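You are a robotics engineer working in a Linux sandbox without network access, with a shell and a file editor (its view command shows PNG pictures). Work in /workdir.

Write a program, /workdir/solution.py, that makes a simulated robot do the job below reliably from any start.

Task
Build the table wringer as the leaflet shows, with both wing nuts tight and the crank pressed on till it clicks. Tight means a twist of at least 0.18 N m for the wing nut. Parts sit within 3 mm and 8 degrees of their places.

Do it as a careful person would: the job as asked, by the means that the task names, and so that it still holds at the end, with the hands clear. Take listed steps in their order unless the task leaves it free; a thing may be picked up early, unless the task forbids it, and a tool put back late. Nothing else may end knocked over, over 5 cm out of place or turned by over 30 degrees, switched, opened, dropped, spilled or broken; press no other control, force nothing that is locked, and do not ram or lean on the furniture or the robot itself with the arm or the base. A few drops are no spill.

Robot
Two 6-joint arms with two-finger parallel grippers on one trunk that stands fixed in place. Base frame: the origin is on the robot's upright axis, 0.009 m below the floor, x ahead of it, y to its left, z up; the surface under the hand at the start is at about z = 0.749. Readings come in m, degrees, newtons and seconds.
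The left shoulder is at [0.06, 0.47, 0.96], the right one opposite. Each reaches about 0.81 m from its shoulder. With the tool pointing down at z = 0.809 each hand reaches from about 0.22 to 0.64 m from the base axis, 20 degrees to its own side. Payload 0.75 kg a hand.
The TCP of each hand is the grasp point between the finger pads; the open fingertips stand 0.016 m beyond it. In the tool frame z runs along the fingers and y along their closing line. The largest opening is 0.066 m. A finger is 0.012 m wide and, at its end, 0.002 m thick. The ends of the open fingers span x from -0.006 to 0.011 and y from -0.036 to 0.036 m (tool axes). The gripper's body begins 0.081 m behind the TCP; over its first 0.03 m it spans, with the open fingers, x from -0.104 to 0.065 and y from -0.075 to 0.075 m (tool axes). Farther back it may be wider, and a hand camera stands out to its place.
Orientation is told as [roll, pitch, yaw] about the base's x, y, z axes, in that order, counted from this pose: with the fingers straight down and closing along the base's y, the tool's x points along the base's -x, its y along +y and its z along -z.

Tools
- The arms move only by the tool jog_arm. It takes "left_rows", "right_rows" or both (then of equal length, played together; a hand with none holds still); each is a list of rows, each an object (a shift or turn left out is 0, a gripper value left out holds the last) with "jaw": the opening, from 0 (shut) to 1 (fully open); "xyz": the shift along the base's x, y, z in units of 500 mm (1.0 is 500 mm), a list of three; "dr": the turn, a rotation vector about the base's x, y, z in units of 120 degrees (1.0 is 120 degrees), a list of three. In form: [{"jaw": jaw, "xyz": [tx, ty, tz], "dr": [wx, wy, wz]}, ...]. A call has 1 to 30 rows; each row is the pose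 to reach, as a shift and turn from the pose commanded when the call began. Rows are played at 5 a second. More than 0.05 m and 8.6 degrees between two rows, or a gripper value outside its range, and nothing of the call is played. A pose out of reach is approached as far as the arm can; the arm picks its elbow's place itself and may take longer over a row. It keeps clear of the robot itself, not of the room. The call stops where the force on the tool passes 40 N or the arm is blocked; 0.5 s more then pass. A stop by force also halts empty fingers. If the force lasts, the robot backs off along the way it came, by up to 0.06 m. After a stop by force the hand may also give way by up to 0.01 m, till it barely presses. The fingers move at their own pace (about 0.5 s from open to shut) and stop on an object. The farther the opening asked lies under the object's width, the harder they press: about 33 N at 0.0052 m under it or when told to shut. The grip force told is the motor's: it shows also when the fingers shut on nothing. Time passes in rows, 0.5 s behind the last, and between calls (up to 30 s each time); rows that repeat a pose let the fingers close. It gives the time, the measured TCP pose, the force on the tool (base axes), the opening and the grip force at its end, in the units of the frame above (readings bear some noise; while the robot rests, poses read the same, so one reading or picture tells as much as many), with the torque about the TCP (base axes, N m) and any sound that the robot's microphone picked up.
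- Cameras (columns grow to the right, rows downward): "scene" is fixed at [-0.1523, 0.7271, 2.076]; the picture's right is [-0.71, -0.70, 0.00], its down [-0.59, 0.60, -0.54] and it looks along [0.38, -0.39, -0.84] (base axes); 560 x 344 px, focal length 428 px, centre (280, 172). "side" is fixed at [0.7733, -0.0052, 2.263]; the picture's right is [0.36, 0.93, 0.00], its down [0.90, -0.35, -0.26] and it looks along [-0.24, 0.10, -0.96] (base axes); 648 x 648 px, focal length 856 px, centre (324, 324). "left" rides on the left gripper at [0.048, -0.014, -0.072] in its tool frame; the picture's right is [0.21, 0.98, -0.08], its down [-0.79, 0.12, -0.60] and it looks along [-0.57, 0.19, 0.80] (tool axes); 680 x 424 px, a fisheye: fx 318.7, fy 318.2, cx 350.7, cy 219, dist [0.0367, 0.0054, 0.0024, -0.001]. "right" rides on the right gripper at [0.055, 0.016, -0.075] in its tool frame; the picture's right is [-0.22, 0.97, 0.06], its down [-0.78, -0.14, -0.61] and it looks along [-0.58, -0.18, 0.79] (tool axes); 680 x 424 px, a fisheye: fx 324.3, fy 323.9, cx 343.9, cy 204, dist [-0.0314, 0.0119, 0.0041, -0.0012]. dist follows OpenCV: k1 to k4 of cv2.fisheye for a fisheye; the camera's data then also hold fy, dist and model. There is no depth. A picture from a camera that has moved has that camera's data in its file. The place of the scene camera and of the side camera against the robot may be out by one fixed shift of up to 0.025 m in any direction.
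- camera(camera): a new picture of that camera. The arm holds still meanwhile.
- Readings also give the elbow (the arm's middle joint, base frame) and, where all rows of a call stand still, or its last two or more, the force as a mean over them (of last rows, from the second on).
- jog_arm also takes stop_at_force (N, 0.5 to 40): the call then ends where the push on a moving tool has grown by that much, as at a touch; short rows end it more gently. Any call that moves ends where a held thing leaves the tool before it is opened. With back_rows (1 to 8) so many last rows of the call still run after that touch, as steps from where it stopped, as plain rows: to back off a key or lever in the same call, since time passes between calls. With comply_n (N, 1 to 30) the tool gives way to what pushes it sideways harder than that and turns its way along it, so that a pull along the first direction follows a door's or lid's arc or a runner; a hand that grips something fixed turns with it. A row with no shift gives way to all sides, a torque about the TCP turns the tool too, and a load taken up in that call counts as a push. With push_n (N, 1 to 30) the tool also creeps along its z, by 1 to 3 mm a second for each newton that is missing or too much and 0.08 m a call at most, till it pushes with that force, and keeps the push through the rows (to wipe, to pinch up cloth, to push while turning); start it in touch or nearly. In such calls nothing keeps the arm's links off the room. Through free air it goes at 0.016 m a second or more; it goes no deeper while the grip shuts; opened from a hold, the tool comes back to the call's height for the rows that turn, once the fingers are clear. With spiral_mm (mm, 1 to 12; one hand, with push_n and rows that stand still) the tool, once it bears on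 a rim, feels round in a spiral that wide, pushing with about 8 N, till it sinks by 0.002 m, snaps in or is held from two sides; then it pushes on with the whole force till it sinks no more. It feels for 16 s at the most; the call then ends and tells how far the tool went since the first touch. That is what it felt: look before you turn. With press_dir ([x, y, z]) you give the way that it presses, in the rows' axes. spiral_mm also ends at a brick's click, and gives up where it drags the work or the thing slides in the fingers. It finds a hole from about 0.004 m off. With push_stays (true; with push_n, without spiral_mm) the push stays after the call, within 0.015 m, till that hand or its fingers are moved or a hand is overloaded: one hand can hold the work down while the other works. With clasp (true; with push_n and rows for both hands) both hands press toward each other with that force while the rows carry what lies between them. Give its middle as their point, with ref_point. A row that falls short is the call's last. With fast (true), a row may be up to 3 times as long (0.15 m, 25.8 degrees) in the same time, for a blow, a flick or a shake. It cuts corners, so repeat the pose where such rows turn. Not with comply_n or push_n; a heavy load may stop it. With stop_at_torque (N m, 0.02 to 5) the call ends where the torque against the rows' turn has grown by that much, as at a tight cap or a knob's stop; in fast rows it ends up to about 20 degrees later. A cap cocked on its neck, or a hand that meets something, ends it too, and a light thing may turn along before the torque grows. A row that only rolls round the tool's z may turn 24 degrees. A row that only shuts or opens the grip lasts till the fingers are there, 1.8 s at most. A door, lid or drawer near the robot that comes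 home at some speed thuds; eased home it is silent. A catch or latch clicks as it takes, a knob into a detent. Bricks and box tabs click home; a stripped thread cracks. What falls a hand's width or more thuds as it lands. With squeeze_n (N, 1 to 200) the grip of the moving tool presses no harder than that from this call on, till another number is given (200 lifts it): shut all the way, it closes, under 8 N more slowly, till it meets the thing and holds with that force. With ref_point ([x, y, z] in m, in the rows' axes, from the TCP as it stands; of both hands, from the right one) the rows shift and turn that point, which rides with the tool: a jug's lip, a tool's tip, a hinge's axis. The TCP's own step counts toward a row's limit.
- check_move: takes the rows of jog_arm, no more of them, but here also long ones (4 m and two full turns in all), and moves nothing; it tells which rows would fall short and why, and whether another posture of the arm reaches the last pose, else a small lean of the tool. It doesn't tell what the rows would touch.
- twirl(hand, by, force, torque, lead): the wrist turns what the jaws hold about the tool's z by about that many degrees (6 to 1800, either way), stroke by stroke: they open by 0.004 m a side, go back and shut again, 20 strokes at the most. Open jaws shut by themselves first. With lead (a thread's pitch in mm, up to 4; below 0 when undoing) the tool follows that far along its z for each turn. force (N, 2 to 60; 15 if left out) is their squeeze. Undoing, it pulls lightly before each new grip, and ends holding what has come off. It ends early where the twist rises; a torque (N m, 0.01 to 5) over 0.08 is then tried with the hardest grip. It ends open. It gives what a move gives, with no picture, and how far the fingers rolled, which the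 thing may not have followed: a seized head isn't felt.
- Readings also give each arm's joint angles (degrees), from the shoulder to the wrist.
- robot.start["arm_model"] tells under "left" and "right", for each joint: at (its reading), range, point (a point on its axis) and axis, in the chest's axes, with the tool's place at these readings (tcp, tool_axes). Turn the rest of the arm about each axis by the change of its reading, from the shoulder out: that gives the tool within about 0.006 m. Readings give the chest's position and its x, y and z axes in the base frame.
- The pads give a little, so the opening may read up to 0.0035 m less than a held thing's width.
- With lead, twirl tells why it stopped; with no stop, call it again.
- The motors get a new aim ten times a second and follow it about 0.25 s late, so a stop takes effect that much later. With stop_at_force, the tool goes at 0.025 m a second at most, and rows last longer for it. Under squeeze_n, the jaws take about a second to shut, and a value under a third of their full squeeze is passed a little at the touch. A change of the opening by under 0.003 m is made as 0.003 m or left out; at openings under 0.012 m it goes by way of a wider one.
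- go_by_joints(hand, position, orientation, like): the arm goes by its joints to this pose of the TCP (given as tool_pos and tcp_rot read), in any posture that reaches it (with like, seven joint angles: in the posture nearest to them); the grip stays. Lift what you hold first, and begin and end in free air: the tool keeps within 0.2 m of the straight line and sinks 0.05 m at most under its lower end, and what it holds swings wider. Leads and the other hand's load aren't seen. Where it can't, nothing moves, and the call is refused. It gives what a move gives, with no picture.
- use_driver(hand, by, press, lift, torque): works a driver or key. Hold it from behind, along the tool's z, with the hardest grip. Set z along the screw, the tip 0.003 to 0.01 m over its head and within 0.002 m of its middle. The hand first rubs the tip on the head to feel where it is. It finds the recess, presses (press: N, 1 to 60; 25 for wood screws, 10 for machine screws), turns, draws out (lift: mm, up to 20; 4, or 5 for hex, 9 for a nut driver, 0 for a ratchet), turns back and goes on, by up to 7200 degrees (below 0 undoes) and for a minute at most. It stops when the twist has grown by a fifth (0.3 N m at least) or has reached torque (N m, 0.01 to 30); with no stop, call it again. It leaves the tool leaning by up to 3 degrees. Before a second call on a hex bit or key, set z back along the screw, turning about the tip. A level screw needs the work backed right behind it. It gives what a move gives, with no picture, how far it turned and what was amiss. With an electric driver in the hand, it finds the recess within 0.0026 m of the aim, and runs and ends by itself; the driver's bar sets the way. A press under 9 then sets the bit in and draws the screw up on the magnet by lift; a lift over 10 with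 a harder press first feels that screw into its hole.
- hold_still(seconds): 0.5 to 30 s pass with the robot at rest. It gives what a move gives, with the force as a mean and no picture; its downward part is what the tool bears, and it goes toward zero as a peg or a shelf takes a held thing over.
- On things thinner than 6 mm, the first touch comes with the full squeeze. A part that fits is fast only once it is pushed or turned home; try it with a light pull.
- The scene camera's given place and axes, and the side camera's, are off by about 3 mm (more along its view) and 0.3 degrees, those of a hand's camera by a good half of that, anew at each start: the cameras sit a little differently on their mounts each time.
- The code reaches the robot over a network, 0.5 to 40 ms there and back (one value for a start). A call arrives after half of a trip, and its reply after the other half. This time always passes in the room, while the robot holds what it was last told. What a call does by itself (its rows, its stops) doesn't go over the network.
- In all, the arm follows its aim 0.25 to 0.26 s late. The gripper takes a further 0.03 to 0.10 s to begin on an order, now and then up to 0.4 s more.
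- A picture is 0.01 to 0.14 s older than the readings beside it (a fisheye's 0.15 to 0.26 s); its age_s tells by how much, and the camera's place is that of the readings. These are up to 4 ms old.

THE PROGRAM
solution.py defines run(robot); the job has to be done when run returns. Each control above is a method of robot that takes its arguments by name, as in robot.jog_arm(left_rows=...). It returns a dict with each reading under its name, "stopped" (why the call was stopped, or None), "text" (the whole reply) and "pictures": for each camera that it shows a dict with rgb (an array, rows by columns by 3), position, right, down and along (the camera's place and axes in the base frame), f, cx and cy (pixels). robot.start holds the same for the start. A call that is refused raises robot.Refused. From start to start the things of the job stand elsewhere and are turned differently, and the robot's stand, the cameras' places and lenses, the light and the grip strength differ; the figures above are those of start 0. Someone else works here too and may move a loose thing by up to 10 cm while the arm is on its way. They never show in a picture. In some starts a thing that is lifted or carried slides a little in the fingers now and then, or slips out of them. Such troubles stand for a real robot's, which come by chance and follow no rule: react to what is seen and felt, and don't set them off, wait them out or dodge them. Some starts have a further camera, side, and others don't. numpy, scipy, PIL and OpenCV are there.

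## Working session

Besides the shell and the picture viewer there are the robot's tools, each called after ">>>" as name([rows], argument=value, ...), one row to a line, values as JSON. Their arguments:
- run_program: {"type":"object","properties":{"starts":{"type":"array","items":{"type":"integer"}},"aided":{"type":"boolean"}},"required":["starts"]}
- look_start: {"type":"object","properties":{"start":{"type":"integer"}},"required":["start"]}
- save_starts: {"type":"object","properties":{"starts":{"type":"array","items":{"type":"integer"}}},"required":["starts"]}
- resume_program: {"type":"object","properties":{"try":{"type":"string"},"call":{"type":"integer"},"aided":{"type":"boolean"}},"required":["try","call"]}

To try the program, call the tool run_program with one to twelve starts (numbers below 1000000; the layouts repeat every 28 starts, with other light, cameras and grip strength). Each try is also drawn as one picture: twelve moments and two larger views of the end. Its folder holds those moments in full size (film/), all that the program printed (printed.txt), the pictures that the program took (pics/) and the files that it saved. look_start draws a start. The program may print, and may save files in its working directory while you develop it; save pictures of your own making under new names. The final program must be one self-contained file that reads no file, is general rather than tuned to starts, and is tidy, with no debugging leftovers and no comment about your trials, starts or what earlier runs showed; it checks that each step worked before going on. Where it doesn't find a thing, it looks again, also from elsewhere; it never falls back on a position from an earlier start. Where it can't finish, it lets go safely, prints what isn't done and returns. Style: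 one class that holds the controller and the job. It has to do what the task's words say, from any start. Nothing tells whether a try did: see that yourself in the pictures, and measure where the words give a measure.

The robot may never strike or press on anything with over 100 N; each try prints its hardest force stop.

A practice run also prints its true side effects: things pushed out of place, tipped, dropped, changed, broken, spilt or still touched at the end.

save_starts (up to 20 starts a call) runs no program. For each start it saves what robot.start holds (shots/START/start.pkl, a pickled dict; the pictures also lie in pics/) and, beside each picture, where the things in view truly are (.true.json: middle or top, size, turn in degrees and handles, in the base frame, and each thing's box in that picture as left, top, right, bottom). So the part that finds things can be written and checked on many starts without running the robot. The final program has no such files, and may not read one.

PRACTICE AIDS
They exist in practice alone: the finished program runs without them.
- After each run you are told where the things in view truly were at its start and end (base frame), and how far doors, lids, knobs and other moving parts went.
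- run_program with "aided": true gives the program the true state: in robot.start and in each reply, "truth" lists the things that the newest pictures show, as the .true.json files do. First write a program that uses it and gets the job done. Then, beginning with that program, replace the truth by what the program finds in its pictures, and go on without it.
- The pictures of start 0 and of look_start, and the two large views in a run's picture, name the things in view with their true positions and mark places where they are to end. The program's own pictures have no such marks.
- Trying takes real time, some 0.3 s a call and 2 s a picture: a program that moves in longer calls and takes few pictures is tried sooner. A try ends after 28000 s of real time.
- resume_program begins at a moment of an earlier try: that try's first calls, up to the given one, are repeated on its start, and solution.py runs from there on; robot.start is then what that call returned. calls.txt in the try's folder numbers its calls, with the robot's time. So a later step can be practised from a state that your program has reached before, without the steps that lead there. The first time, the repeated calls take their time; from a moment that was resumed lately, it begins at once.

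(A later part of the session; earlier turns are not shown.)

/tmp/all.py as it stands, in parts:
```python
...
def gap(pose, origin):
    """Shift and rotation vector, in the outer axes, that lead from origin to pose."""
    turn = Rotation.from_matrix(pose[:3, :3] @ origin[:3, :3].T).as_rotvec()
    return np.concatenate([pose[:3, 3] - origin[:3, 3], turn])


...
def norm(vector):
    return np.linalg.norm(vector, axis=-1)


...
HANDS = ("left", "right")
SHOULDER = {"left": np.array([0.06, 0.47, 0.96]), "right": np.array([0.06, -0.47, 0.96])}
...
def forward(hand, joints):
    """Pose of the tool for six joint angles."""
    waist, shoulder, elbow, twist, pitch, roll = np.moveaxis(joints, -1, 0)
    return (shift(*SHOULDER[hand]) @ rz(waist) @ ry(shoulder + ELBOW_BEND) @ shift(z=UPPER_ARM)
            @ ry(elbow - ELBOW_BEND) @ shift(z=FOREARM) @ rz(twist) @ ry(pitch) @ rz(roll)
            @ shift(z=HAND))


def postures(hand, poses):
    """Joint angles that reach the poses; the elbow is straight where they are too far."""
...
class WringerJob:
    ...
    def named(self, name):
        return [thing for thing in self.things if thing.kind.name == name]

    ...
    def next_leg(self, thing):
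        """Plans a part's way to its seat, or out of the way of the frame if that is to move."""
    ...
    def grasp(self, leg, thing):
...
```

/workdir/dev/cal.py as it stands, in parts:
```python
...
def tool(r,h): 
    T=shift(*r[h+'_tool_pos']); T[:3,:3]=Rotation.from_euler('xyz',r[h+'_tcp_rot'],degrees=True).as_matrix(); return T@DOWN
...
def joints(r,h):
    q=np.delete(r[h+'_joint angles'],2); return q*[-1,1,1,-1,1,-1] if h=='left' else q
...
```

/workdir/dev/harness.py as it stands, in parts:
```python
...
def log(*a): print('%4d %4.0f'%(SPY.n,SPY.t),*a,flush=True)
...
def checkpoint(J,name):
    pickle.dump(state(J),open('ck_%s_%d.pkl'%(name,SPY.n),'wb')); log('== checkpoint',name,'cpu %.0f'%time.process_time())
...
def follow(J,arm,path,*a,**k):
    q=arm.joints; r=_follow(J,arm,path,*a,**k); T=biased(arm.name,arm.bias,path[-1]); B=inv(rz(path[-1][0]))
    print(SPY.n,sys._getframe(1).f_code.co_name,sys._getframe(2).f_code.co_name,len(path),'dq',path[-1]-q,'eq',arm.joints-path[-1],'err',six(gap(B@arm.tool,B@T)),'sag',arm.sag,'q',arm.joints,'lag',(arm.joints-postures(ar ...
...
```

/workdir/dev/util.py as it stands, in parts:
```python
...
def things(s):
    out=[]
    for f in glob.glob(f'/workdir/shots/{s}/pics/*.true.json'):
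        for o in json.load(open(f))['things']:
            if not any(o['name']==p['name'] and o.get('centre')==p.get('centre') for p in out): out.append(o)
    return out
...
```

```bash
cd /workdir/dev; for s in 0 35 10 15; do for p in cream grey; do for n in $(grep "grasp $p" ../runs/043_start$s/out.txt | awk '{print $1}'); do echo -n "$s $p "; awk -v n=$n '$1==n || $1==n+2' ../runs/043_start$s/moves.txt | python -c "
import sys,re
for l in sys.stdin:
    g=[[float(x) for x in a.split()] for a in re.findall(r'\[(.*?)\]',l)]; print(l.split()[1],'q',g[4][1:3],g[4][4],'lag',g[5][1:3],'ez',g[2][2],end=' | ')
print()"; done; done; done; python - <<'EOF'
from lib import *
for s in range(28):
    T=things(s); c,g=[[np.array(o['centre']) for o in T if k in o['name']][0] for k in('cream','grey top')]
    print(s,'L%.2f/%.2f R%.2f/%.2f'%tuple(norm((p-SHOULDER[h])[:2]) for h in HANDS for p in (c,g)),end='; ')
EOF
./lo 043_start15 301 375 | grep -E 'LEG|down|SETB' | cut -c1-100; awk '$1>=45 && $1<=63' ../runs/043_start28/out.txt | sed 's/  */ /g' | cut -c1-130
```

```text
0 cream line q [40.3, 85.7] 65.0 lag [4.9, -2.5] ez -0.3 | withdraw q [36.7, 84.6] 70.7 lag [27.7, 8.6] ez -9.0 | 
0 cream line q [36.6, 96.0] 53.0 lag [2.3, 0.4] ez 1.6 | withdraw q [32.3, 95.3] 58.3 lag [29.2, 7.3] ez -8.5 | 
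0 cream settle q [20.2, 110.8] 49.5 lag [4.9, 8.8] ez 0.3 | line q [19.8, 111.0] 51.0 lag [23.2, 0.8] ez -6.2 | 
0 grey settle q [33.2, 99.7] 57.3 lag [6.2, 6.1] ez -0.3 | withdraw q [29.2, 97.8] 63.9 lag [26.4, 7.1] ez -7.1 | 
35 cream settle q [43.4, 83.3] 40.9 lag [2.7, 7.6] ez 0.6 | withdraw q [39.8, 83.1] 46.4 lag [31.1, 7.3] ez -13.9 | 
35 cream settle q [30.4, 96.8] 54.3 lag [3.4, 2.0] ez -0.6 | line q [30.4, 96.6] 54.9 lag [23.0, 7.6] ez -6.4 | 
35 grey settle q [42.4, 87.6] 48.6 lag [16.9, 2.0] ez -3.0 | withdraw q [38.0, 88.0] 53.1 lag [25.7, 3.5] ez -10.4 | 
10 cream settle q [57.5, 53.4] 58.9 lag [20.2, 1.6] ez -4.3 | withdraw q [57.4, 52.5] 63.4 lag [56.0, 11.7] ez -41.6 | 
15 cream settle q [61.9, 51.5] 44.4 lag [21.2, -7.3] ez 0.0 | withdraw q [60.9, 52.2] 47.5 lag [58.9, -3.2] ez -44.1 | 
15 cream settle q [58.3, 57.3] 70.5 lag [9.3, 2.6] ez -2.1 | withdraw q [54.8, 58.0] 74.2 lag [30.1, 3.8] ez -14.8 | 
15 grey line q [49.7, 73.0] 40.7 lag [4.1, 9.9] ez -0.9 | withdraw q [46.3, 72.8] 45.6 lag [29.9, 10.7] ez -15.0 | 
0 L0.46/0.40 R0.65/0.64; 1 L0.50/0.43 R0.66/0.66; 2 L0.61/0.58 R0.46/0.43; 3 L0.41/0.35 R0.69/0.68; 4 L0.38/0.30 R0.84/0.84; 5 L0.46/0.42 R0.64/0.62; 6 L0.51/0.46 R0.57/0.56; 7 L0.54/0.50 R0.57/0.55; 8 L0.62/0.66 R0.45/0.48; 9 L0.48/0.43 R0.65/0.62; 10 L0.62/0.56 R0.49/0.48; 11 L0.55/0.51 R0.57/0.54; 12 L0.43/0.36 R0.83/0.81; 13 L0.27/0.34 R0.87/0.90; 14 L0.48/0.39 R0.70/0.70; 15 L0.68/0.64 R0.53/0.49; 16 L0.60/0.54 R0.53/0.52; 17 L0.40/0.35 R0.70/0.69; 18 L0.32/0.24 R0.84/0.82; 19 L0.50/0.53 R0.53/0.56; 20 L0.58/0.52 R0.68/0.64; 21 L0.43/0.48 R0.62/0.64; 22 L0.47/0.39 R0.64/0.64; 23 L0.46/0.40 R0.69/0.67; 24 L0.55/0.49 R0.53/0.52; 25 L0.49/0.54 R0.58/0.60; 26 L0.51/0.54 R0.55/0.59; 27 L0.60/0.54 R0.56/0.54;  306 456 LEG cream left cost 15.7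 at [431.9 -84.2 757.9] tilt 30 [482.4 620 752.5]
 309 462 SETBACK it is not where it was
 313 472 down cream [0.6 -0.3 1.3 0.2 -0.1 0.2] 
 315 475 LEG cream left cost 1.9 at [429.3 430.6 752.5] tilt 20 seat
 317 479 SETBACK it is not where it was
 333 498 LEG cream left cost 7.2 at [379.1 -12.2 760.8] tilt 31 seat
 356 531 LEG grey left cost 1.6 at [372.5 -89.9 757.8] tilt 31 seat
 358 537 SETBACK it is not where it was
 364 544 LEG grey left cost 0.5 at [325.9 -52.6 757.4] tilt 20 seat
 45 79 == checkpoint plac cpu 25
 45 79 LEG wing left cost 9.6 at [414.7 308.5 752.9] tilt 30 [399.9 765. 748.3]
 47 88 lying wing s26 w25 n68 [ 0.3 1.6 -0.6 1.2 -1.1 1.9] 
 49 90 lying wing s30 w31 n73 [-1.3 0.2 -0.4 1.8 -3.7 -0.7] 
 53 94 grasp wing [ 0.6 2.5 3.6 0.4 -0.8 -0.7] 
 54 95 STOP jog_arm stopped in row 1 (left hand): the force on the tool passed its limit at 60 N (the readings are from after the 
 55 96 SETBACK it is not held as it should be
 58 101 down wing [ 1. -1.2 -0.3 -0.1 -0.2 -0.3] 
 60 104 LEG wing left cost 8.4 at [501.4 527.7 752.6] tilt 30 [399.9 765. 748.3]
 62 106 lying wing s1 w2 n65 [-1.2 0. -0. -0. 0. 0.8] 
 62 106 SETBACK it is not where it was
```

```bash
cd /workdir; cat > dev/x8.py <<'EOF'
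RESUME=['/workdir/runs/043_start10/ck_crea1_284.pkl','/workdir/runs/043_start15/ck_crea1_289.pkl']
def main(J):
    arm=J.arms['left']; t=J.named('cream roller')[0]; J.grasp(J.next_leg(t),t); checkpoint(J,'held')
    def say(w):
        q=arm.joints; P=forward('left',q+np.vstack([np.zeros(6),np.eye(6)/100])); Jc=np.array([gap(p,P[0]) for p in P[1:]])/np.radians(.01)
        log(w,'q',q,'r%.3f z%.3f'%(norm((arm.tool[:3,3]-SHOULDER['left'])[:2]),arm.tool[2,3]),'lag',(q-postures('left',arm.command))[[1,2,4]],'F',J.reply['left_ft_force'],'tau',(Jc@np.r_[J.reply['left_ft_force'],J.reply['left_moment']])[[1,2,4]]*10)
    def go(q,n=6): J.follow(arm,np.vstack([np.linspace(arm.aim,q,n+1)[1:],[q]*3]),free=False)
    say('held'); q=arm.joints.copy(); q2=q[1]; q[1]-=3; q[2]-=9; q[4]+=9; go(q); say('elbow')
    q[3]=0; q[5]=np.clip(np.round(q[5]/180)*180,-165,165); q[4]+=8; go(q,14); say('rolled')
    for i in range(12):
        if q[4]<112: q[4]+=7
        else: q[2]+=5
        go(q,4); say('curl')
        if arm.joints[1]<q2-.3: break
        if i==0: q[1]-=2
    for i in range(5): q[1]-=3; q[2]+=4; go(q,4); say('up')
    q[1:5]=[10,100,0,70]; go(q,25); say('in')
    for d in (1,-1,1,-1): q[[1,2,4]]+=5*d; go(q); say(d)
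EOF
dev/mk dev/harness.py dev/x8.py
```

```text
(no output)
```

>>> resume_program(try="043_start10", call=284)

```text
start 10: the program ran to its end; ended at 487 s after 29 calls; force stops 1, the hardest at 40 N; side effects: wringer drive is still touched; picture: runs/044_start10/film.png
truly, at the start (base frame, m): green wringer frame middle [0.577, -0.001, 0.845], turned 36.0 degrees; white drip pan middle [0.521, 0.204, 0.75], turned -179.0 degrees; wooden bearing block middle [0.346, -0.427, 0.751], turned -63.0 degrees; wooden bearing block middle [0.396, 0.27, 0.751], turned 146.0 degrees; brass pressure block middle [0.31, -0.304, 0.764], turned 104.0 degrees; brass pressure block middle [0.244, -0.319, 0.764], turned -160.0 degrees; red rubber buffer middle [0.417, -0.296, 0.75], turned 87.0 degrees; red rubber buffer middle [0.435, -0.225, 0.75], turned -26.0 degrees; cream drive roller middle [0.35, -0.08, 0.767], turned -16.0 degrees; grey top roller middle [0.284, -0.048, 0.767], turned -16.0 degrees; green top bar middle [0.512, 0.348, 0.748], turned -16.0 degrees; wing nut middle [0.328, 0.239, 0.748], turned 172.0 degrees; wing nut middle [0.593, -0.385, 0.748], turned 84.0 degrees; green wringer crank middle [0.472, -0.362, 0.754], turned -21.0 degrees; wooden roller rest middle [0.32, -0.059, 0.755], turned -106.0 degrees
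truly, at the end (base frame, m): green wringer frame middle [0.418, 0.438, 0.845], turned -65.0 degrees; white drip pan middle [0.419, 0.437, 0.758], turned -65.0 degrees; wooden bearing block middle [0.359, 0.561, 0.811], turned -64.0 degrees; wooden bearing block middle [0.476, 0.315, 0.811], turned 115.0 degrees; brass pressure block middle [0.31, -0.304, 0.764], turned 104.0 degrees; brass pressure block middle [0.244, -0.319, 0.764], turned -160.0 degrees; red rubber buffer middle [0.417, -0.296, 0.75], turned 87.0 degrees; red rubber buffer middle [0.435, -0.225, 0.75], turned -26.0 degrees; cream drive roller middle [0.273, 0.134, 0.943], turned -44.0 degrees; grey top roller middle [0.271, -0.027, 0.767], turned -9.0 degrees; green top bar middle [0.628, 0.508, 0.748], turned -49.0 degrees; wing nut middle [0.328, 0.239, 0.748], turned 172.0 degrees; wing nut middle [0.593, -0.385, 0.748], turned 84.0 degrees; green wringer crank middle [0.472, -0.362, 0.754], turned -21.0 degrees; wooden roller rest middle [0.308, -0.033, 0.755], turned -99.0 degrees
```

```bash
cd /workdir; grep -v lying runs/044*/out.txt | sed 's/  */ /g' | cut -c1-170
```

```text
 284 428 resumed /workdir/runs/043_start10/ck_crea1_284.pkl
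 291 438 grasp cream [ 0.4 0.7 -2. 0.6 -0.7 0.2] 
 292 439 == checkpoint held cpu 2
 292 439 held q [-57.9 57.5 53. -12.1 58.9 47. ] r0.601 z0.770 lag [ 0.6 1. -0.3] F [-1.9, 2.8, -0.2] tau [ 7.4 10.6 6.3]
 293 441 elbow q [-57.8 57.3 44.4 -11.7 67.9 47. ] r0.612 z0.816 lag [ 4.5 1.2 -0. ] F [4.5, -7.4, -10.6] tau [ 51.5 11.6 -14.9]
 294 445 rolled q [-57.9 57.4 44.4 -0. 75.4 0.2] r0.584 z0.808 lag [ 4.5 1.1 -0.5] F [8.9, -11.5, -11.3] tau [ 43.7 -4.6 -29. ]
 295 447 curl q [-57.9 57.4 44.2 0.3 82.6 0.2] r0.560 z0.810 lag [ 4.3 0.8 -0.3] F [7.8, -12.0, -11.8] tau [ 43.8 -5.8 -31.9]
 296 449 curl q [-57.9 57.3 44. 0.2 89.9 0. ] r0.536 z0.815 lag [ 6.6 0.5 -0. ] F [11.5, -18.3, -14.3] tau [ 43.4 -21.5 -50.8]
 297 451 curl q [-57.8 57.3 44.2 0.1 96.2 -0. ] r0.514 z0.821 lag [ 6.4 0.6 -0.7] F [16.5, -24.8, -14.0] tau [ 30. -43.1 -66.5]
 298 453 curl q [-57.9 57.4 43.7 0.1 103.4 -0.1] r0.493 z0.831 lag [ 6.3 0.2 -0.6] F [16.4, -25.4, -13.4] tau [ 24.8 -47.1 -69. ]
 299 455 curl q [-57.9 57.3 43.9 0.1 110.1 -0. ] r0.471 z0.842 lag [ 6.1 0.4 -0.9] F [15.2, -24.3, -14.4] tau [ 32. -41.1 -66.7]
 300 457 curl q [-57.9 57.3 44.2 0.1 117.2 -0. ] r0.450 z0.855 lag [ 6.1 0.6 -0.7] F [13.2, -20.9, -13.8] tau [ 35.4 -31.5 -57.3]
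 301 459 curl q [-57.9 57.4 49.2 0.1 117.2 -0. ] r0.431 z0.842 lag [ 6.1 0.1 -0.6] F [14.7, -22.8, -14.6] tau [ 29.7 -42.1 -60.9]
 302 461 curl q [-57.9 57.4 54.1 0.1 117.4 -0.1] r0.410 z0.830 lag [ 6.1 0. -0.5] F [15.4, -25.1, -15.8] tau [ 26.2 -51.6 -63.3]
 303 463 curl q [-57.9 57. 58.9 -0. 117.2 -0.1] r0.391 z0.823 lag [ 5.6 -0.2 -0.6] F [13.1, -20.9, -15.5] tau [ 23.9 -48.1 -57.6]
 304 464 STOP jog_arm stopped in row 5 (left hand): the force on the tool passed its limit at 40 N (the readings are from after the stop); the commanded pose is now the m
 304 464 up q [-57.9 55.7 62.4 -0.1 117.1 0. ] r0.379 z0.825 lag [1.1 0.4 0.1] F [-3.1, 4.4, -3.7] tau [22.3 18.4 1. ]
 305 466 up q [-57.9 47.9 66.7 0.1 117.8 0.1] r0.374 z0.870 lag [ 3.1 -0.3 -0.1] F [3.6, -7.2, -9.1] tau [ 25.7 -10.8 -25.6]
 306 468 up q [-57.9 44.6 71.1 0. 117.6 0.1] r0.360 z0.883 lag [ 2.8 0. -0.2] F [4.6, -6.8, -8.6] tau [ 25.7 -10.2 -22.8]
 307 470 up q [-57.9 41.6 74.9 0.1 117.7 0.1] r0.347 z0.894 lag [ 2.9 -0.2 -0.2] F [3.6, -5.9, -9.2] tau [ 27.4 -7.8 -23.2]
 308 472 up q [-57.9 38.5 79. 0.1 117.6 0.2] r0.333 z0.905 lag [ 2.8 -0.1 -0.2] F [3.2, -6.3, -8.4] tau [ 24.9 -8.6 -21.2]
 309 478 in q [-57.8 10.9 100. 0. 70.6 0.2] r0.387 z0.935 lag [ 2.6 -0.1 0.9] F [3.7, -6.1, -6.1] tau [ 23.2 -4. -13.5]
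 310 480 1 q [-57.8 15.3 104.8 0.5 74.7 1. ] r0.342 z0.889 lag [ 0.7 -0.3 -0.4] F [2.8, -1.3, -3.6] tau [ 7.6 -4.4 -9.9]
 311 483 -1 q [-57.8 11. 99.8 0. 70.5 0.1] r0.388 z0.936 lag [2.7 0.6 0.8] F [1.2, -2.4, -8.0] tau [32.1 15.3 -4.3]
 312 485 1 q [-57.8 15.1 104.8 0.3 74.7 1.4] r0.342 z0.890 lag [ 0.5 -0.2 -0.4] F [3.1, -2.7, -3.3] tau [ 7. -8.3 -11. ]
 313 487 -1 q [-57.7 10.9 99.8 0. 70.4 0.1] r0.388 z0.936 lag [2.6 0.7 0.7] F [1.5, -0.7, -8.1] tau [32.6 19.3 -1.9]
 313 487 == checkpoint end cpu 2
```

```bash
cd /workdir; for s in 37 10; do grep -E ' pull|STOP' runs/043_start$s/out.txt | head -24 | while read n rest; do echo "$n $(echo $rest | cut -d' ' -f2- | sed 's/jog_arm.*//; s/ frame//; s/ w[0-9]* .*//') $(grep "^$n " runs/043_start$s/moves.txt | sed -E 's/.* q (\[.*\]) lag (\[.*\]).*/\1 \2/; s/\.[0-9]?//g')"; done | sed 's/  */ /g' | grep -v STOP; echo; done
```

```text
119 pull 334 F[ 0. 7. 11.] read[14.9, -26.0, -8.9] [-44 32 76 10 61 -70] [-40 30 -4 -10 -13 -22]
120 pull 326 F[-3.8 11.7 11. ] read[12.5, -26.1, -9.0] [-44 30 78 10 60 -68] [-46 27 -5 -10 -14 -30]
121 pull 317 F[-6.9 16.8 11. ] read[10.4, -26.9, -7.1] [-43 29 81 9 60 -66] [-54 26 -10 -16 -12 -28]
122 pull 307 F[-8.4 21.5 11. ] read[5.5, -24.4, -5.9] [-42 27 84 9 58 -63] [-65 22 -8 -22 -12 -28]
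123 pull 293 F[-5.5 21.6 13. ] read[4.8, -24.1, -7.4] [-40 25 87 9 56 -60] [-70 23 -3 -24 -10 -23]
124 pull 276 F[-1.9 19.1 15. ] read[5.5, -25.2, -11.4] [-38 23 90 9 54 -57] [-72 27 -0 -21 -11 -19]
125 pull 261 F[-1.9 19.3 17. ] read[4.3, -23.8, -12.8] [-36 22 92 8 52 -53] [-70 30 -3 -22 -7 -15]
126 pull 245 F[-3.1 20.2 17. ] read[6.4, -25.5, -11.5] [-34 20 95 8 51 -50] [-70 29 -2 -22 -9 -14]
127 pull 229 F[-3.7 20.8 17. ] read[-2.5, 2.8, -2.2] [-33 18 98 7 49 -47] [ 0 12 -1 -1 7 3]
128 pull 213 F[-3.5 20.9 17. ] read[-2.7, 3.9, -1.1] [-32 17 100 7 49 -45] [ 0 12 -1 -1 7 3]
129 pull 205 F[-4.9 21.8 17. ] read[-2.8, 2.4, -1.9] [-31 16 101 6 48 -43] [ 0 12 -1 -1 7 3]
130 pull 197 F[-5.6 22.3 17. ] read[-2.0, 1.2, -1.3] [-30 15 102 6 47 -42] [ 0 12 -1 -1 7 3]
134 pulled [ -13.5 -190.7 0. 0. 0. -2.6] 
178 pull 204 F[ 3.5 6.1 11. ] read[-4.1, -11.4, -15.7] [-28 16 101 4 47 -38] [-46 23 13 -17 2 -17]
179 pull 196 F[ 1.9 10.8 11. ] read[-3.1, -18.9, -3.1] [-28 16 101 4 46 -37 ] [-69 21 3 -19 -2 -35]
180 pull 195 F[ 1.1 16.8 11. ] read[-0.5, 0.0, -3.1] [-28 16 101 4 46 -37] [ 0 7 5 -3 -0 4]
181 pull 196 F[ 1.2 18.5 13. ] read[0.5, 1.0, -2.3] [-26 15 101 4 47 -34] [ 0 7 5 -3 -0 4]

96 pull 333 F[ 0.3 7. 11. ] read[4.6, -16.4, -6.0] [-52 44 60 -5 43 4] [-37 30 4 -4 -1 -8]
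97 pull 319 F[-0.2 10.4 11. ] read[0.4, -17.4, -4.3] [-51 41 64 -9 42 11] [-52 28 2 -5 0 -19]
98 pull 308 F[ 1.8 12. 11. ] read[-4.9, -15.2, -4.0] [-50 40 67 -12 42 16] [-69 28 2 -11 1 -28]
99 pull 301 F[ 3.4 10.9 13. ] read[-1.8, 2.6, 6.0] [-49 39 68 -15 42 20] [ 1 11 2 -2 -0 3 ]
100 pull 296 F[ 4. 10.2 15. ] read[-1.2, 1.6, 6.2] [-48 39 68 -17 42 22] [ 1 11 2 -2 -0 3 ]
101 pull 294 F[ 3. 11.5 17. ] read[-0.7, 0.0, 5.0] [-48 39 69 -18 43 25 ] [ 1 11 2 -2 -0 3 ]
102 pull 294 F[ 1.8 12.8 17. ] read[-1.1, 0.8, 4.1] [-48 39 69 -20 44 28] [ 1 11 2 -2 -0 3 ]
106 pulled [ -33.9 -192.4 0. 0. 0. 41.5] 
127 pull 336 F[ 2.1 6.7 11. ] read[0.1, -14.6, -7.2] [-49 36 75 -15 39 23] [-47 31 0 -1 2 -24]
128 pull 328 F[ 0.1 12.3 11. ] read[-4.3, -13.4, -5.6] [-47 35 76 -19 40 29] [-58 27 2 -11 2 -23 ]
129 pull 320 F[ 3.4 12.1 13. ] read[-8.1, -14.0, -6.4] [-47 35 76 -21 41 32] [-75 29 5 -10 2 -39]
130 pull 317 F[ 5. 10.3 15. ] read[-2.2, 3.8, 6.1] [-46 35 76 -21 41 32] [ 0 11 1 0 3 -1]
131 pull 315 F[ 6. 8.9 17. ] read[-14.9, -2.9, -11.8] [-46 35 76 -23 42 37] [-72 35 17 -10 16 -24]
132 pull 311 F[ 6.5 7.9 17. ] read[-20.2, 0.9, -12.9] [-44 35 76 -24 43 41] [-65 20 17 -7 12 -33]
133 pull 303 F[ 5.8 8.7 17. ] read[-7.5, -13.2, -11.1] [-44 35 76 -26 44 45] [-72 36 7 -9 5 -35]
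134 pull 301 F[ 3.9 11.4 17. ] read[-20.2, 0.5, -9.1] [-42 35 76 -27 46 49] [-63 19 17 -7 12 -21]
135 pull 288 F[ 6.3 8.2 17. ] read[-13.9, -5.4, -8.3] [-41 35 76 -29 48 54] [-66 34 9 -6 11 -30]
136 pull 280 F[ 6.5 8.2 17. ] read[-20.8, 3.4, -9.6] [-38 35 76 -30 50 60] [-53 19 19 -4 13 -17]
137 pull 259 F[ 7.4 7. 17. ] read[-8.2, -8.1, -8.2] [-36 35 77 -33 51 65] [-57 34 9 -9 7 -25]
```

```bash
cd /workdir && wc src/*.py && cat src/m_run.py src/l_job.py
```

```text
   144    560   4127 src/a_geom.py
   144    896   7278 src/b_shape.py
   228   1590  10895 src/c_parts.py
   122    759   5782 src/d_arm.py
   241   1483  12011 src/e_see.py
   194   1340  10381 src/f_find.py
   294   2040  15277 src/f_plan.py
    88    647   5172 src/f_tow.py
   147    908   7653 src/g_move.py
   281   1732  15968 src/h_look.py
    66    385   3934 src/i_plan.py
   253   1564  14102 src/j_handle.py
   166   1212  10182 src/k_fasten.py
    76    313   3300 src/l_job.py
     4      3     48 src/m_run.py
  2448  15432 126110 total


def run(robot):
    WringerJob(robot).build()

    # ------------------------------------------------------------ the job

    def persist(self, step, *args, tries=12):
        """Repeats a step until it tells that it is done, getting over setbacks on the way."""
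        why = "it takes too many attempts"
        for _ in range(tries):
            try:
                if step(*args):
                    return
            except (Setback, self.robot.Refused) as setback:
                why = str(setback)
                self.trace("setback", None, None, why)
                self.recover()
        raise Setback(why)

    def clear_away(self, thing):
        leg = self.next_leg(thing)
        if leg.stop is None or norm((leg.stop - thing.pose)[:3, 3]) > 0.012:
            self.advance(thing, leg)
        return leg.lifts

    def draw_frame_near(self):
        """Slides the frame towards where the left hand can work on it upright, clearing its way."""
        pulls = self.next_pulls()[1]
        self.swept = [self.frame.pose, *(pose for pull in pulls for pose in pull.poses)]
        for thing in self.in_the_way():
            with suppress(Setback):
                self.persist(self.clear_away, thing, tries=4)
        self.swept = []
        if pulls:
            self.pull_frame(pulls[0])
            self.trace("pulled", None, self.frame, gap(self.frame.pose, pulls[0].poses[-1]))
        return not pulls

    def check_seat(self, thing):
        error = self.seat_error(thing)
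        for _ in range(4):
            if "roller" in thing.kind.name and abs(error[0]) > 1.3 * MM and error[2] < 3 * MM:
                self.slide_roller(thing, -error[0])
                error = self.seat_error(thing)
        return sits(thing.kind, error)

    def fit_part(self, name, end):
        """Takes a part one step on; tells whether it is then fast in its place."""
        thing = min((thing for thing in self.named(name) if not thing.seated),
                    key=lambda thing: (not thing.placed, thing.failures // 2))
        thing.end, thing.failures = end, thing.failures + 1
        if not thing.placed:
            self.advance(thing, self.next_leg(thing))
        if thing.placed:
            finish = {"wing nut": self.tighten, "crank": self.press_crank}.get(name, self.check_seat)
            thing.placed = thing.seated = finish(thing)
        thing.failures -= 1
        return thing.seated

    def build(self):
        steps = [("finding the parts", self.map_table), ("placing the frame", self.draw_frame_near),
                 ("measuring the frame", self.study_frame)]
        steps += [(name, self.fit_part, name, end)
                  for name, kind in make_kinds(1.0).items() if name in STAGES for end in SIDES[:kind.count]]
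        steps[3:] = sorted(steps[3:], key=lambda step: list(STAGES).index(step[0]))
        try:
            while steps:
                self.trace("step", None, None, steps[0])
                self.persist(*steps[0][1:])
                steps.pop(0)
            print("The wringer is built.")
        except Setback as setback:
            print(f"Stopped at {steps[0][0]}: {setback}. Not done:", ", ".join(step[0] for step in steps))
        with suppress(Setback):
            self.persist(self.park, tries=3)

    def park(self):
        self.take_turn(None)
        return True
```

```bash
cd /workdir && cat src/k_fasten.py src/g_move.py
```

```text
    # ------------------------------------------------------------ nuts and crank

    def turn(self, arm, nut, grip, *angles, free=False):
        """Rolls the tool clockwise about a nut's axis; gives the twist that it then exerts."""
        self.line(arm, *nut @ rz(-np.array(angles, float)) @ grip, pace=0.07, free=free)
        return -read_tool(self.reply, arm.name)[:3, 2] @ self.reply[arm.name + "_moment"]

    def start_nut(self, arm, seat):
        """Turns a nut, held by the tips of its wings, onto its stud until it bears a pull."""
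        lined_up, entry, _ = np.array(STAGES["wing nut"]) * self.scale * MM
        seats = seat @ rz(np.arange(0, 360, 5))
        seat = seats[np.abs(solve(arm, self.frame.pose @ seats @ inv(arm.hold))[:, 5] + 155).argmin()]
        for aside in SIDESTEPS:
            aim = shift(*aside) @ seat
            self.travel(arm, self.frame.pose @ shift(z=lined_up + 0.012) @ aim @ inv(arm.hold))
            base = self.line_up(arm, shift(z=lined_up) @ aim)
            pressed, grip = base @ shift(z=entry - 0.009) @ aim, inv(arm.hold)
            if leeway(solve(arm, shift(z=0.012) @ pressed @ rz(-np.arange(0, 311, 31)) @ grip)).min() < -3:
                raise Setback("it sits askew in the fingers")
            self.lower(arm, base, aim, entry + 0.002, entry - 0.009, pace=0.004)
            self.turn(arm, pressed, grip, 100, 200, 310)
            resting = arm.tool
            self.line(arm, shift(z=0.009) @ resting, pace=0.006, free=False)
            self.trace("pulltest", None, arm.load, gap(arm.tool, resting))
            if arm.tool[2, 3] - resting[2, 3] < 0.0045:
                self.line(arm, resting, pace=0.006, free=False)
                return self.leave_at(arm, level(resting @ arm.hold, (resting @ arm.hold)[2, 3]))
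            self.withdraw(arm, up=0.02)
        raise Setback("its thread does not catch")

    def tighten(self, nut):
        """Runs a nut down by its boss; where that slips, the fingers' edges drive its wings."""
        arm, form, opening = self.arms["left"], nut.kind.form, nut.kind.grips[0].opening
        grip = shift(z=0.0105) @ DOWN @ inv(TIP)
        axis = nut.pose @ rz(solve(arm, nut.pose @ grip)[5])   # angles about it are the wrist's roll
        self.travel(arm, axis @ shift(z=0.03) @ grip, opening)
        view = self.look(arm)
        floor = (self.see_frame(view) @ seat_of("wing nut", nut.end, self.scale))[2, 3]
        found = max((track(view, expect(form, nut.pose @ rz(yaw), (1.5, 1.5, 1.5, 0.3, 0.3, 8)),
                           self.bodies(nut), 300) for yaw in range(0, 180, 20)), key=lambda f: f.score)
        self.trace("nut", view, nut, found)
        roll, twist = wrap(heading(axis[:3, 0]) - heading(found.pose[:3, 0]) + 150, 180) - 60, 0
        self.turn(arm, axis @ shift(z=0.03), grip, roll, free=True)
        for _ in range(22):
            self.turn(arm, axis, grip, (arm.joints[5] + roll) / 2, roll, free=True)
            self.settle(arm, axis @ rz(-roll) @ grip, 2, 1)
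            self.set_jaws(arm, 0)
            self.trace("boss w%.1f" % (arm.width * 1e3), None, nut, gap(arm.tool, shift(z=floor - axis[2, 3]) @ axis @ rz(-roll) @ grip))
            if not 0.009 < arm.width < 0.02:
                raise Setback("the fingers missed its boss")
            twist = 0
            while twist < TIGHT and roll < (60 if twist < SNUG else 152):
                roll += 45 if twist < SNUG else 8
                twist = max(twist, self.turn(arm, axis, grip, roll))
                self.trace("twist %.2f" % twist, None, nut, gap(arm.tool, axis @ rz(-roll) @ grip))
            self.set_jaws(arm, opening)
            nut.pose = axis @ rz(90 - roll + 38 * (twist >= TIGHT))
            if twist >= TIGHT:
                break
            roll -= 180 if twist < SNUG else 195
            axis[2, 3] = max(axis[2, 3] - PITCH / 2, floor)
        self.withdraw(arm, back=0.04)
        return twist >= TIGHT

    def slip_crank_on(self, arm, seat):
        """Slides the crank's hub onto the shaft, nearing it in steps that the joints learn from."""
        crank, self.snapped = arm.load, False
        lined_up, entry, _ = np.array(STAGES["crank"]) * self.scale * MM
        seat = shift(x=(inv(self.frame.pose) @ self.named("cream roller")[0].pose)[0, 3]) @ seat
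        self.travel(arm, self.frame.pose @ shift(x=lined_up) @ seat @ inv(arm.hold))
        for aside in SIDESTEPS:
            aim = shift(0, *2 * aside[::-1]) @ seat
            for ahead in (18, 13, 9, 6, 3.5):
                if ahead in (18, 9):
                    base = self.see_frame(self.check_load(arm))
                self.line(arm, base @ shift(x=entry + ahead * MM) @ aim @ inv(arm.hold), pace=0.004)
                self.trace("near", None, crank, gap(inv(base) @ arm.tool @ arm.hold, aim))
            self.line(arm, base @ shift(x=entry - 0.009) @ aim @ inv(arm.hold), pace=0.004, free=False)
            self.trace("enter", None, crank, gap(inv(base) @ arm.tool @ arm.hold, seat))
            if gap(inv(base) @ arm.tool @ arm.hold, seat)[0] < entry - 0.005:
                self.line(arm, base @ seat @ inv(arm.hold), pace=0.004, free=False)
                self.push(arm, base @ seat @ inv(arm.hold), -5 * base[:3, 0])
                self.push(arm, arm.tool, -base[:3, 0])
                self.set_jaws(arm, arm.width + 0.005)
                self.note(self.robot.hold_still(seconds=2))   # its handle swings down
                return self.leave_at(arm, self.frame.pose @ shift(x=0.003) @ seat_of("crank", 1, self.scale))
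            self.line(arm, base @ shift(x=lined_up) @ seat @ inv(arm.hold), pace=0.01)
        raise Setback("it does not go on")

    def press_crank(self, crank):
        """Clamps the crank's hub against the cheek, with the inner finger holding the shaft."""
        arm, scale = self.arms["left"], self.scale * MM
        if not self.snapped:
            error = self.seat_error(crank)
            if norm(error[1:3]) > 0.005:
                self.lose(crank)
                return False
            self.prod(1, HUB_END * scale + error[0], min((HUB_END + 2) * scale, 125 * scale + 63 * MM), 80.5)
        if not self.snapped:
            ground = self.ground(self.frame, *(thing for thing in self.things if thing.placed))
            paths = clamp_paths(self.scale)
            easiest = effort(arm, self.frame.pose @ paths, OPEN, ground, 0).max(1).argmin()
            side, path = SIDES[easiest], paths[easiest]
            self.travel(arm, self.frame.pose @ path[0], OPEN)
            base = self.see_frame(self.look(arm))
            for tool in base @ path[1:4]:
                self.line(arm, tool, pace=0.005)
            if not self.line(arm, *base @ path[4:-1], pace=0.006, free=False):
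                self.trace("clamp at", None, crank, gap(inv(base) @ arm.tool, path[-1]))
                self.push(arm, base @ path[-1], base[:3, :3] @ [0, 6 * side, -24])
                self.trace("clamp down", None, crank, gap(inv(base) @ arm.tool, path[-1]))
                self.set_jaws(arm, 0)
                self.trace("clamp shut %.1f" % (arm.width / scale), None, crank, gap(inv(base) @ arm.tool, path[-1]))
                self.set_jaws(arm, OPEN)
            self.push(arm, base @ path[-2], np.zeros(3))
            self.line(arm, *base @ path[[3, 0]], pace=0.01)
        if not self.centre_rollers() or not self.snapped:
            raise Setback("it does not click home")
        return True

    def centre_rollers(self):
        """Pushes rollers that have slid along back by a shaft's end; tells whether they then sit."""
        for _ in range(4):
            for name, height, reach in (("cream roller", 80.5, HUB_END), ("grey roller", 120.5, 156)):
                off = self.seat_error(self.named(name)[0])[0]
                if abs(off) > 1.8 * MM:
                    x = (reach if off > 0 else 156) * self.scale * MM
                    self.prod(np.sign(off), x + abs(off), x, height)
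                    break
            else:
                return True
        return False

    def prod(self, end, start, goal, height):
        """Pushes what stands out at an end of the wringer from one x to another, by the fingertips."""
        arm, way = self.arms["left"], np.array([-end, 0, 0])
        tools = rz(90 - 90 * end) @ shift(goal, 0, height * self.scale * MM) @ PRODS
        ahead = shift(*-way * (start - goal + 0.008))
        costs = effort(arm, self.frame.pose @ ahead @ tools, 0, self.ground(), 0.01) - 8 * tools[:, :3, 2] @ way
        if np.isinf(costs.min()):
            raise Setback("no finger can reach its end")
        tool = tools[costs.argmin()]
        self.travel(arm, self.frame.pose @ ahead @ tool @ shift(z=-0.05), OPEN)
        base = self.see_frame(self.look(arm))
        for back in (0.024, 0.012, 0.005, 0):
            self.line(arm, base @ ahead @ shift(*-way * back) @ tool, pace=0.006, opening=0)
        levers, way, lead = levers_of(arm.name, arm.joints), base[:3, :3] @ way, goal - start
        give = way @ (levers.T / STIFFNESS @ levers) @ way
        self.line(arm, shift(*way * lead) @ base @ tool, pace=0.004, free=False)
        for _ in range(40):
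            left = gap(base @ tool, arm.tool)[:3] @ way
            if left < 0.6 * MM or lead > min(MOST_LEAD, 17 * give):
                break
            lead += np.clip(0.8 * left, MM, max(2 * give, 2 * MM))
            self.push(arm, shift(*way * min(lead, 0)) @ base @ tool, way * max(lead, 0) / give)
        self.trace("prod %.1f F%.1f give %.1f" % ((start - goal) * 1e3, lead / give, give * 1e3), None, self.frame, gap(inv(base) @ arm.tool, tool))
        self.push(arm, shift(*-way * (left + 0.004)) @ base @ tool, np.zeros(3))
        self.line(arm, base @ ahead @ tool @ shift(z=-0.05), pace=0.015)

    def push(self, arm, tool, force):
        """Holds the tool at a pose and leads the soft joints so that the fingertips exert a force."""
        joints = solve(arm, tool)
        led = joints + np.degrees(levers_of(arm.name, joints) @ force / STIFFNESS)
        count = 4 + int(np.abs(led - arm.aim).max() / 2)
        return self.follow(arm, np.linspace(arm.aim, led, count)[1:], free=False)


# ---------------------------------------------------------------- the controller and the job

# Poses high over the table: azimuth, radius, tilt and roll, as for the left hand.
OUTLOOKS = [(22, 0.44, 5, 0), (10, 0.22, -15, -25), (-15, 0.24, -15, 0), (-55, 0.36, -12, 25),
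            (-50, 0.49, 10, 0), (-25, 0.5, 12, -20), (-5, 0.42, -10, 0)]
PARKED = (5, 0.24, -5, 0)
SIDESTEPS = MM * np.array([(0, 0), (0, 0), (1, 0), (-1, 0), (0, 1), (0, -1), (2, 0), (-2, 0)])
# The pan's way into its pocket: along it, towards the gripped side, up, and how far it is tipped.
PAN_PATH = [(-9, -5, 15, 1), (-9, -5, 6, 1), (-9, 4, 6, 1), (10, 4, 6, 1), (8, 3, -2, 0), (0, 0, -1, 0)]
SEAT_SLACK = {"pan": (7, 4, 3, 2, 1.5, 2), "crank": (4, 1.5, 1.5, 7, 4, 3)}
MOST_LEAD = 0.058   # with its command farther ahead than this, an arm counts as blocked
SNUG, TIGHT, PITCH = 0.13, 0.42, 1 * MM   # twists in N m: a nut begins to bear, and is surely tight
SPOT_CORNERS = np.array([(x, y, 0.003) for x in (-0.012, 0.012) for y in (-0.012, 0.012)])


class Setback(Exception):
    """A step did not work out."""


class WringerJob:
    def __init__(self, robot):
        self.robot = robot
        self.arms = {name: Record(name=name, bias=np.zeros(11), lens_shift=SAME, tint=None,
                                  sag=np.zeros(6), load=None, command=None) for name in HANDS}
        for hand, arm in self.arms.items():
            arm.mount = inv(read_tool(robot.start, hand)) @ camera_of(robot.start["pictures"][hand])[1]
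        self.table, self.scale, self.busy, self.snapped = 0.74, 1.0, None, False
        self.sightings, self.things, self.swept = [], [], []
        self.note(robot.start)

    # ------------------------------------------------------------ moving

    def note(self, reply):
        self.reply = reply
        self.snapped |= any(sound in str(reply.get("heard")) for sound in ("snap", "click"))
        for arm in self.arms.values():
            arm.joints = postures(arm.name, read_tool(reply, arm.name))
            arm.tool = biased(arm.name, arm.bias, arm.joints)
            arm.width = reply[arm.name + "_width"]
        return reply

    def learn_sag(self, arm, travel):
        """Learns how far the joints rest from their command, friction aside."""
        lag = arm.joints - postures(arm.name, arm.command)
        shown = np.where(np.abs(travel) > 0.13, lag + np.sign(travel) * PLAY,
                         np.clip(arm.sag, lag - PLAY, lag + PLAY))
        arm.sag = arm.sag + (0.85 if norm(travel) > 10 else 0.6) * (shown - arm.sag)
        arm.aim = arm.joints

    def reset_command(self, arm, joints):
        """Goes to a posture by an absolute order, after which the commanded pose is known."""
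        pose = forward(arm.name, joints)
        turn = Rotation.from_matrix((pose @ DOWN)[:3, :3]).as_euler("xyz", degrees=True)
        side = -OUTWARD[arm.name]
        like = np.insert(joints * [side, 1, 1, side, 1, side], 2, 0)
        self.note(self.robot.go_by_joints(hand=arm.name, position=pose[:3, 3].tolist(),
                                          orientation=turn.tolist(), like=like.tolist()))
        arm.command, arm.aim, arm.sag, arm.in_step = pose, arm.joints, arm.joints - joints, True

    def follow(self, arm, path, opening=None, free=True, **options):
        """Plays postures as rows, leading each joint by its sag and friction.

        free tells that the move ends without touching anything. Gives why it stopped, if it did.
        """
        orders, mark, before = [], arm.aim, arm.joints
        lead = np.clip(postures(arm.name, arm.command) + arm.sag - arm.aim, -PLAY, PLAY) * 0.7
        for joints in path:
            going = np.abs(joints - mark) > 0.05
            before = np.where(going & ((joints - mark) * lead < 0), mark, before)
            lead = np.where(going, np.sign(joints - mark) * PLAY, lead)
            mark = np.where(going, joints, mark)
            orders.append(forward(arm.name, joints - arm.sag + lead))
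        jaw = {} if opening is None else {"jaw": float(np.clip(opening / OPEN, 0, 1))}
        for first in range(0, len(orders), 30):
            poses = [arm.command, *orders[first:first + 30]]
            strides = norm(np.reshape([gap(b, a) for a, b in zip(poses, poses[1:])], (-1, 2, 3)))
            fast = {"fast": True} if (strides > (0.049, 0.148)).any() else {}
            rows = [{"xyz": (step[:3] / 0.5).tolist(), "dr": (np.degrees(step[3:]) / 120).tolist(),
                     **jaw} for step in (gap(pose, arm.command) for pose in poses[1:])]
            self.note(self.robot.jog_arm(**{arm.name + "_rows": rows}, **fast, **options))
            arm.command, arm.aim = poses[-1], path[-1]
            if self.reply["stopped"]:
                self.lose_step(arm)
                return self.reply["stopped"]
        if free:
            self.learn_sag(arm, arm.joints - before)
        return None

    def lose_step(self, arm):
        """After a stop the robot commands the pose that it has reached."""
        arm.command, arm.aim, arm.in_step = forward(arm.name, arm.joints - arm.sag), arm.joints, False

    def line(self, arm, *poses, pace=0.03, **options):
        """Moves the tool straight from pose to pose."""
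        rows = [arm.aim]
        for pose in poses:
            start = biased(arm.name, arm.bias, rows[-1])
            step = gap(pose, start)
            path = solve(arm, np.array([moved(start, t * step) for t in np.linspace(0, 1, 25)]))
            if leeway(path).min() < min(-4, leeway(path[0])):
                raise Setback("it is out of reach")
            rows.extend(paced(arm.name, path, pace))
        return self.follow(arm, rows[1:], **options)

    def settle(self, arm, pose, within=1.0, tries=3, free=True):
        """Corrects the tool until it is within some millimetres of a pose, sideways above all."""
        for _ in range(tries):
            error = gap(pose, arm.tool)
            if norm(error[3:]) < np.radians(0.7 * within):
                error[3:] = 0
            if norm(error * [1, 1, 0.35, 0.03, 0.03, 0.03]) < within * MM:
                return
            goal = solve(arm, moved(arm.tool, error))
            self.follow(arm, paced(arm.name, np.linspace(arm.aim, goal, 3), 0.015), free=free)

    def take_turn(self, arm):
        """Only one arm at a time leaves its parking place."""
        if self.busy is not None and self.busy is not arm:
            self.go_aloft(self.busy, PARKED)
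        self.busy = arm

    def travel(self, arm, pose, opening=None):
        """Moves the tool to a pose by a route that keeps it and its load clear of everything."""
        self.take_turn(arm)
        goal = solve(arm, pose)
        if leeway(goal) < -4:
            raise Setback("it is out of reach")
        carried = finger_points(max(arm.width, opening or 0))
        if arm.load:
            carried = np.vstack([carried, apply(arm.hold, sketch(arm.load.kind.form))])
        route = safest_route(arm, goal, carried, self.ground(arm.load))
        if self.follow(arm, paced(arm.name, route, 0.04 if arm.load else 0.06), opening):
            raise Setback("the arm was stopped on its way")
        if not arm.in_step:
            self.reset_command(arm, postures(arm.name, arm.command))

    def go_aloft(self, arm, outlook):
        azimuth, radius, tilt, roll = outlook
        side = OUTWARD[arm.name]
        pose = polar(arm.name, side * azimuth, radius, 1.08, tilt, side * roll)
        if arm.command is None:
            self.reset_command(arm, solve(arm, pose))
        else:
            self.travel(arm, pose, OPEN)
        self.busy = None if outlook is PARKED else arm
```

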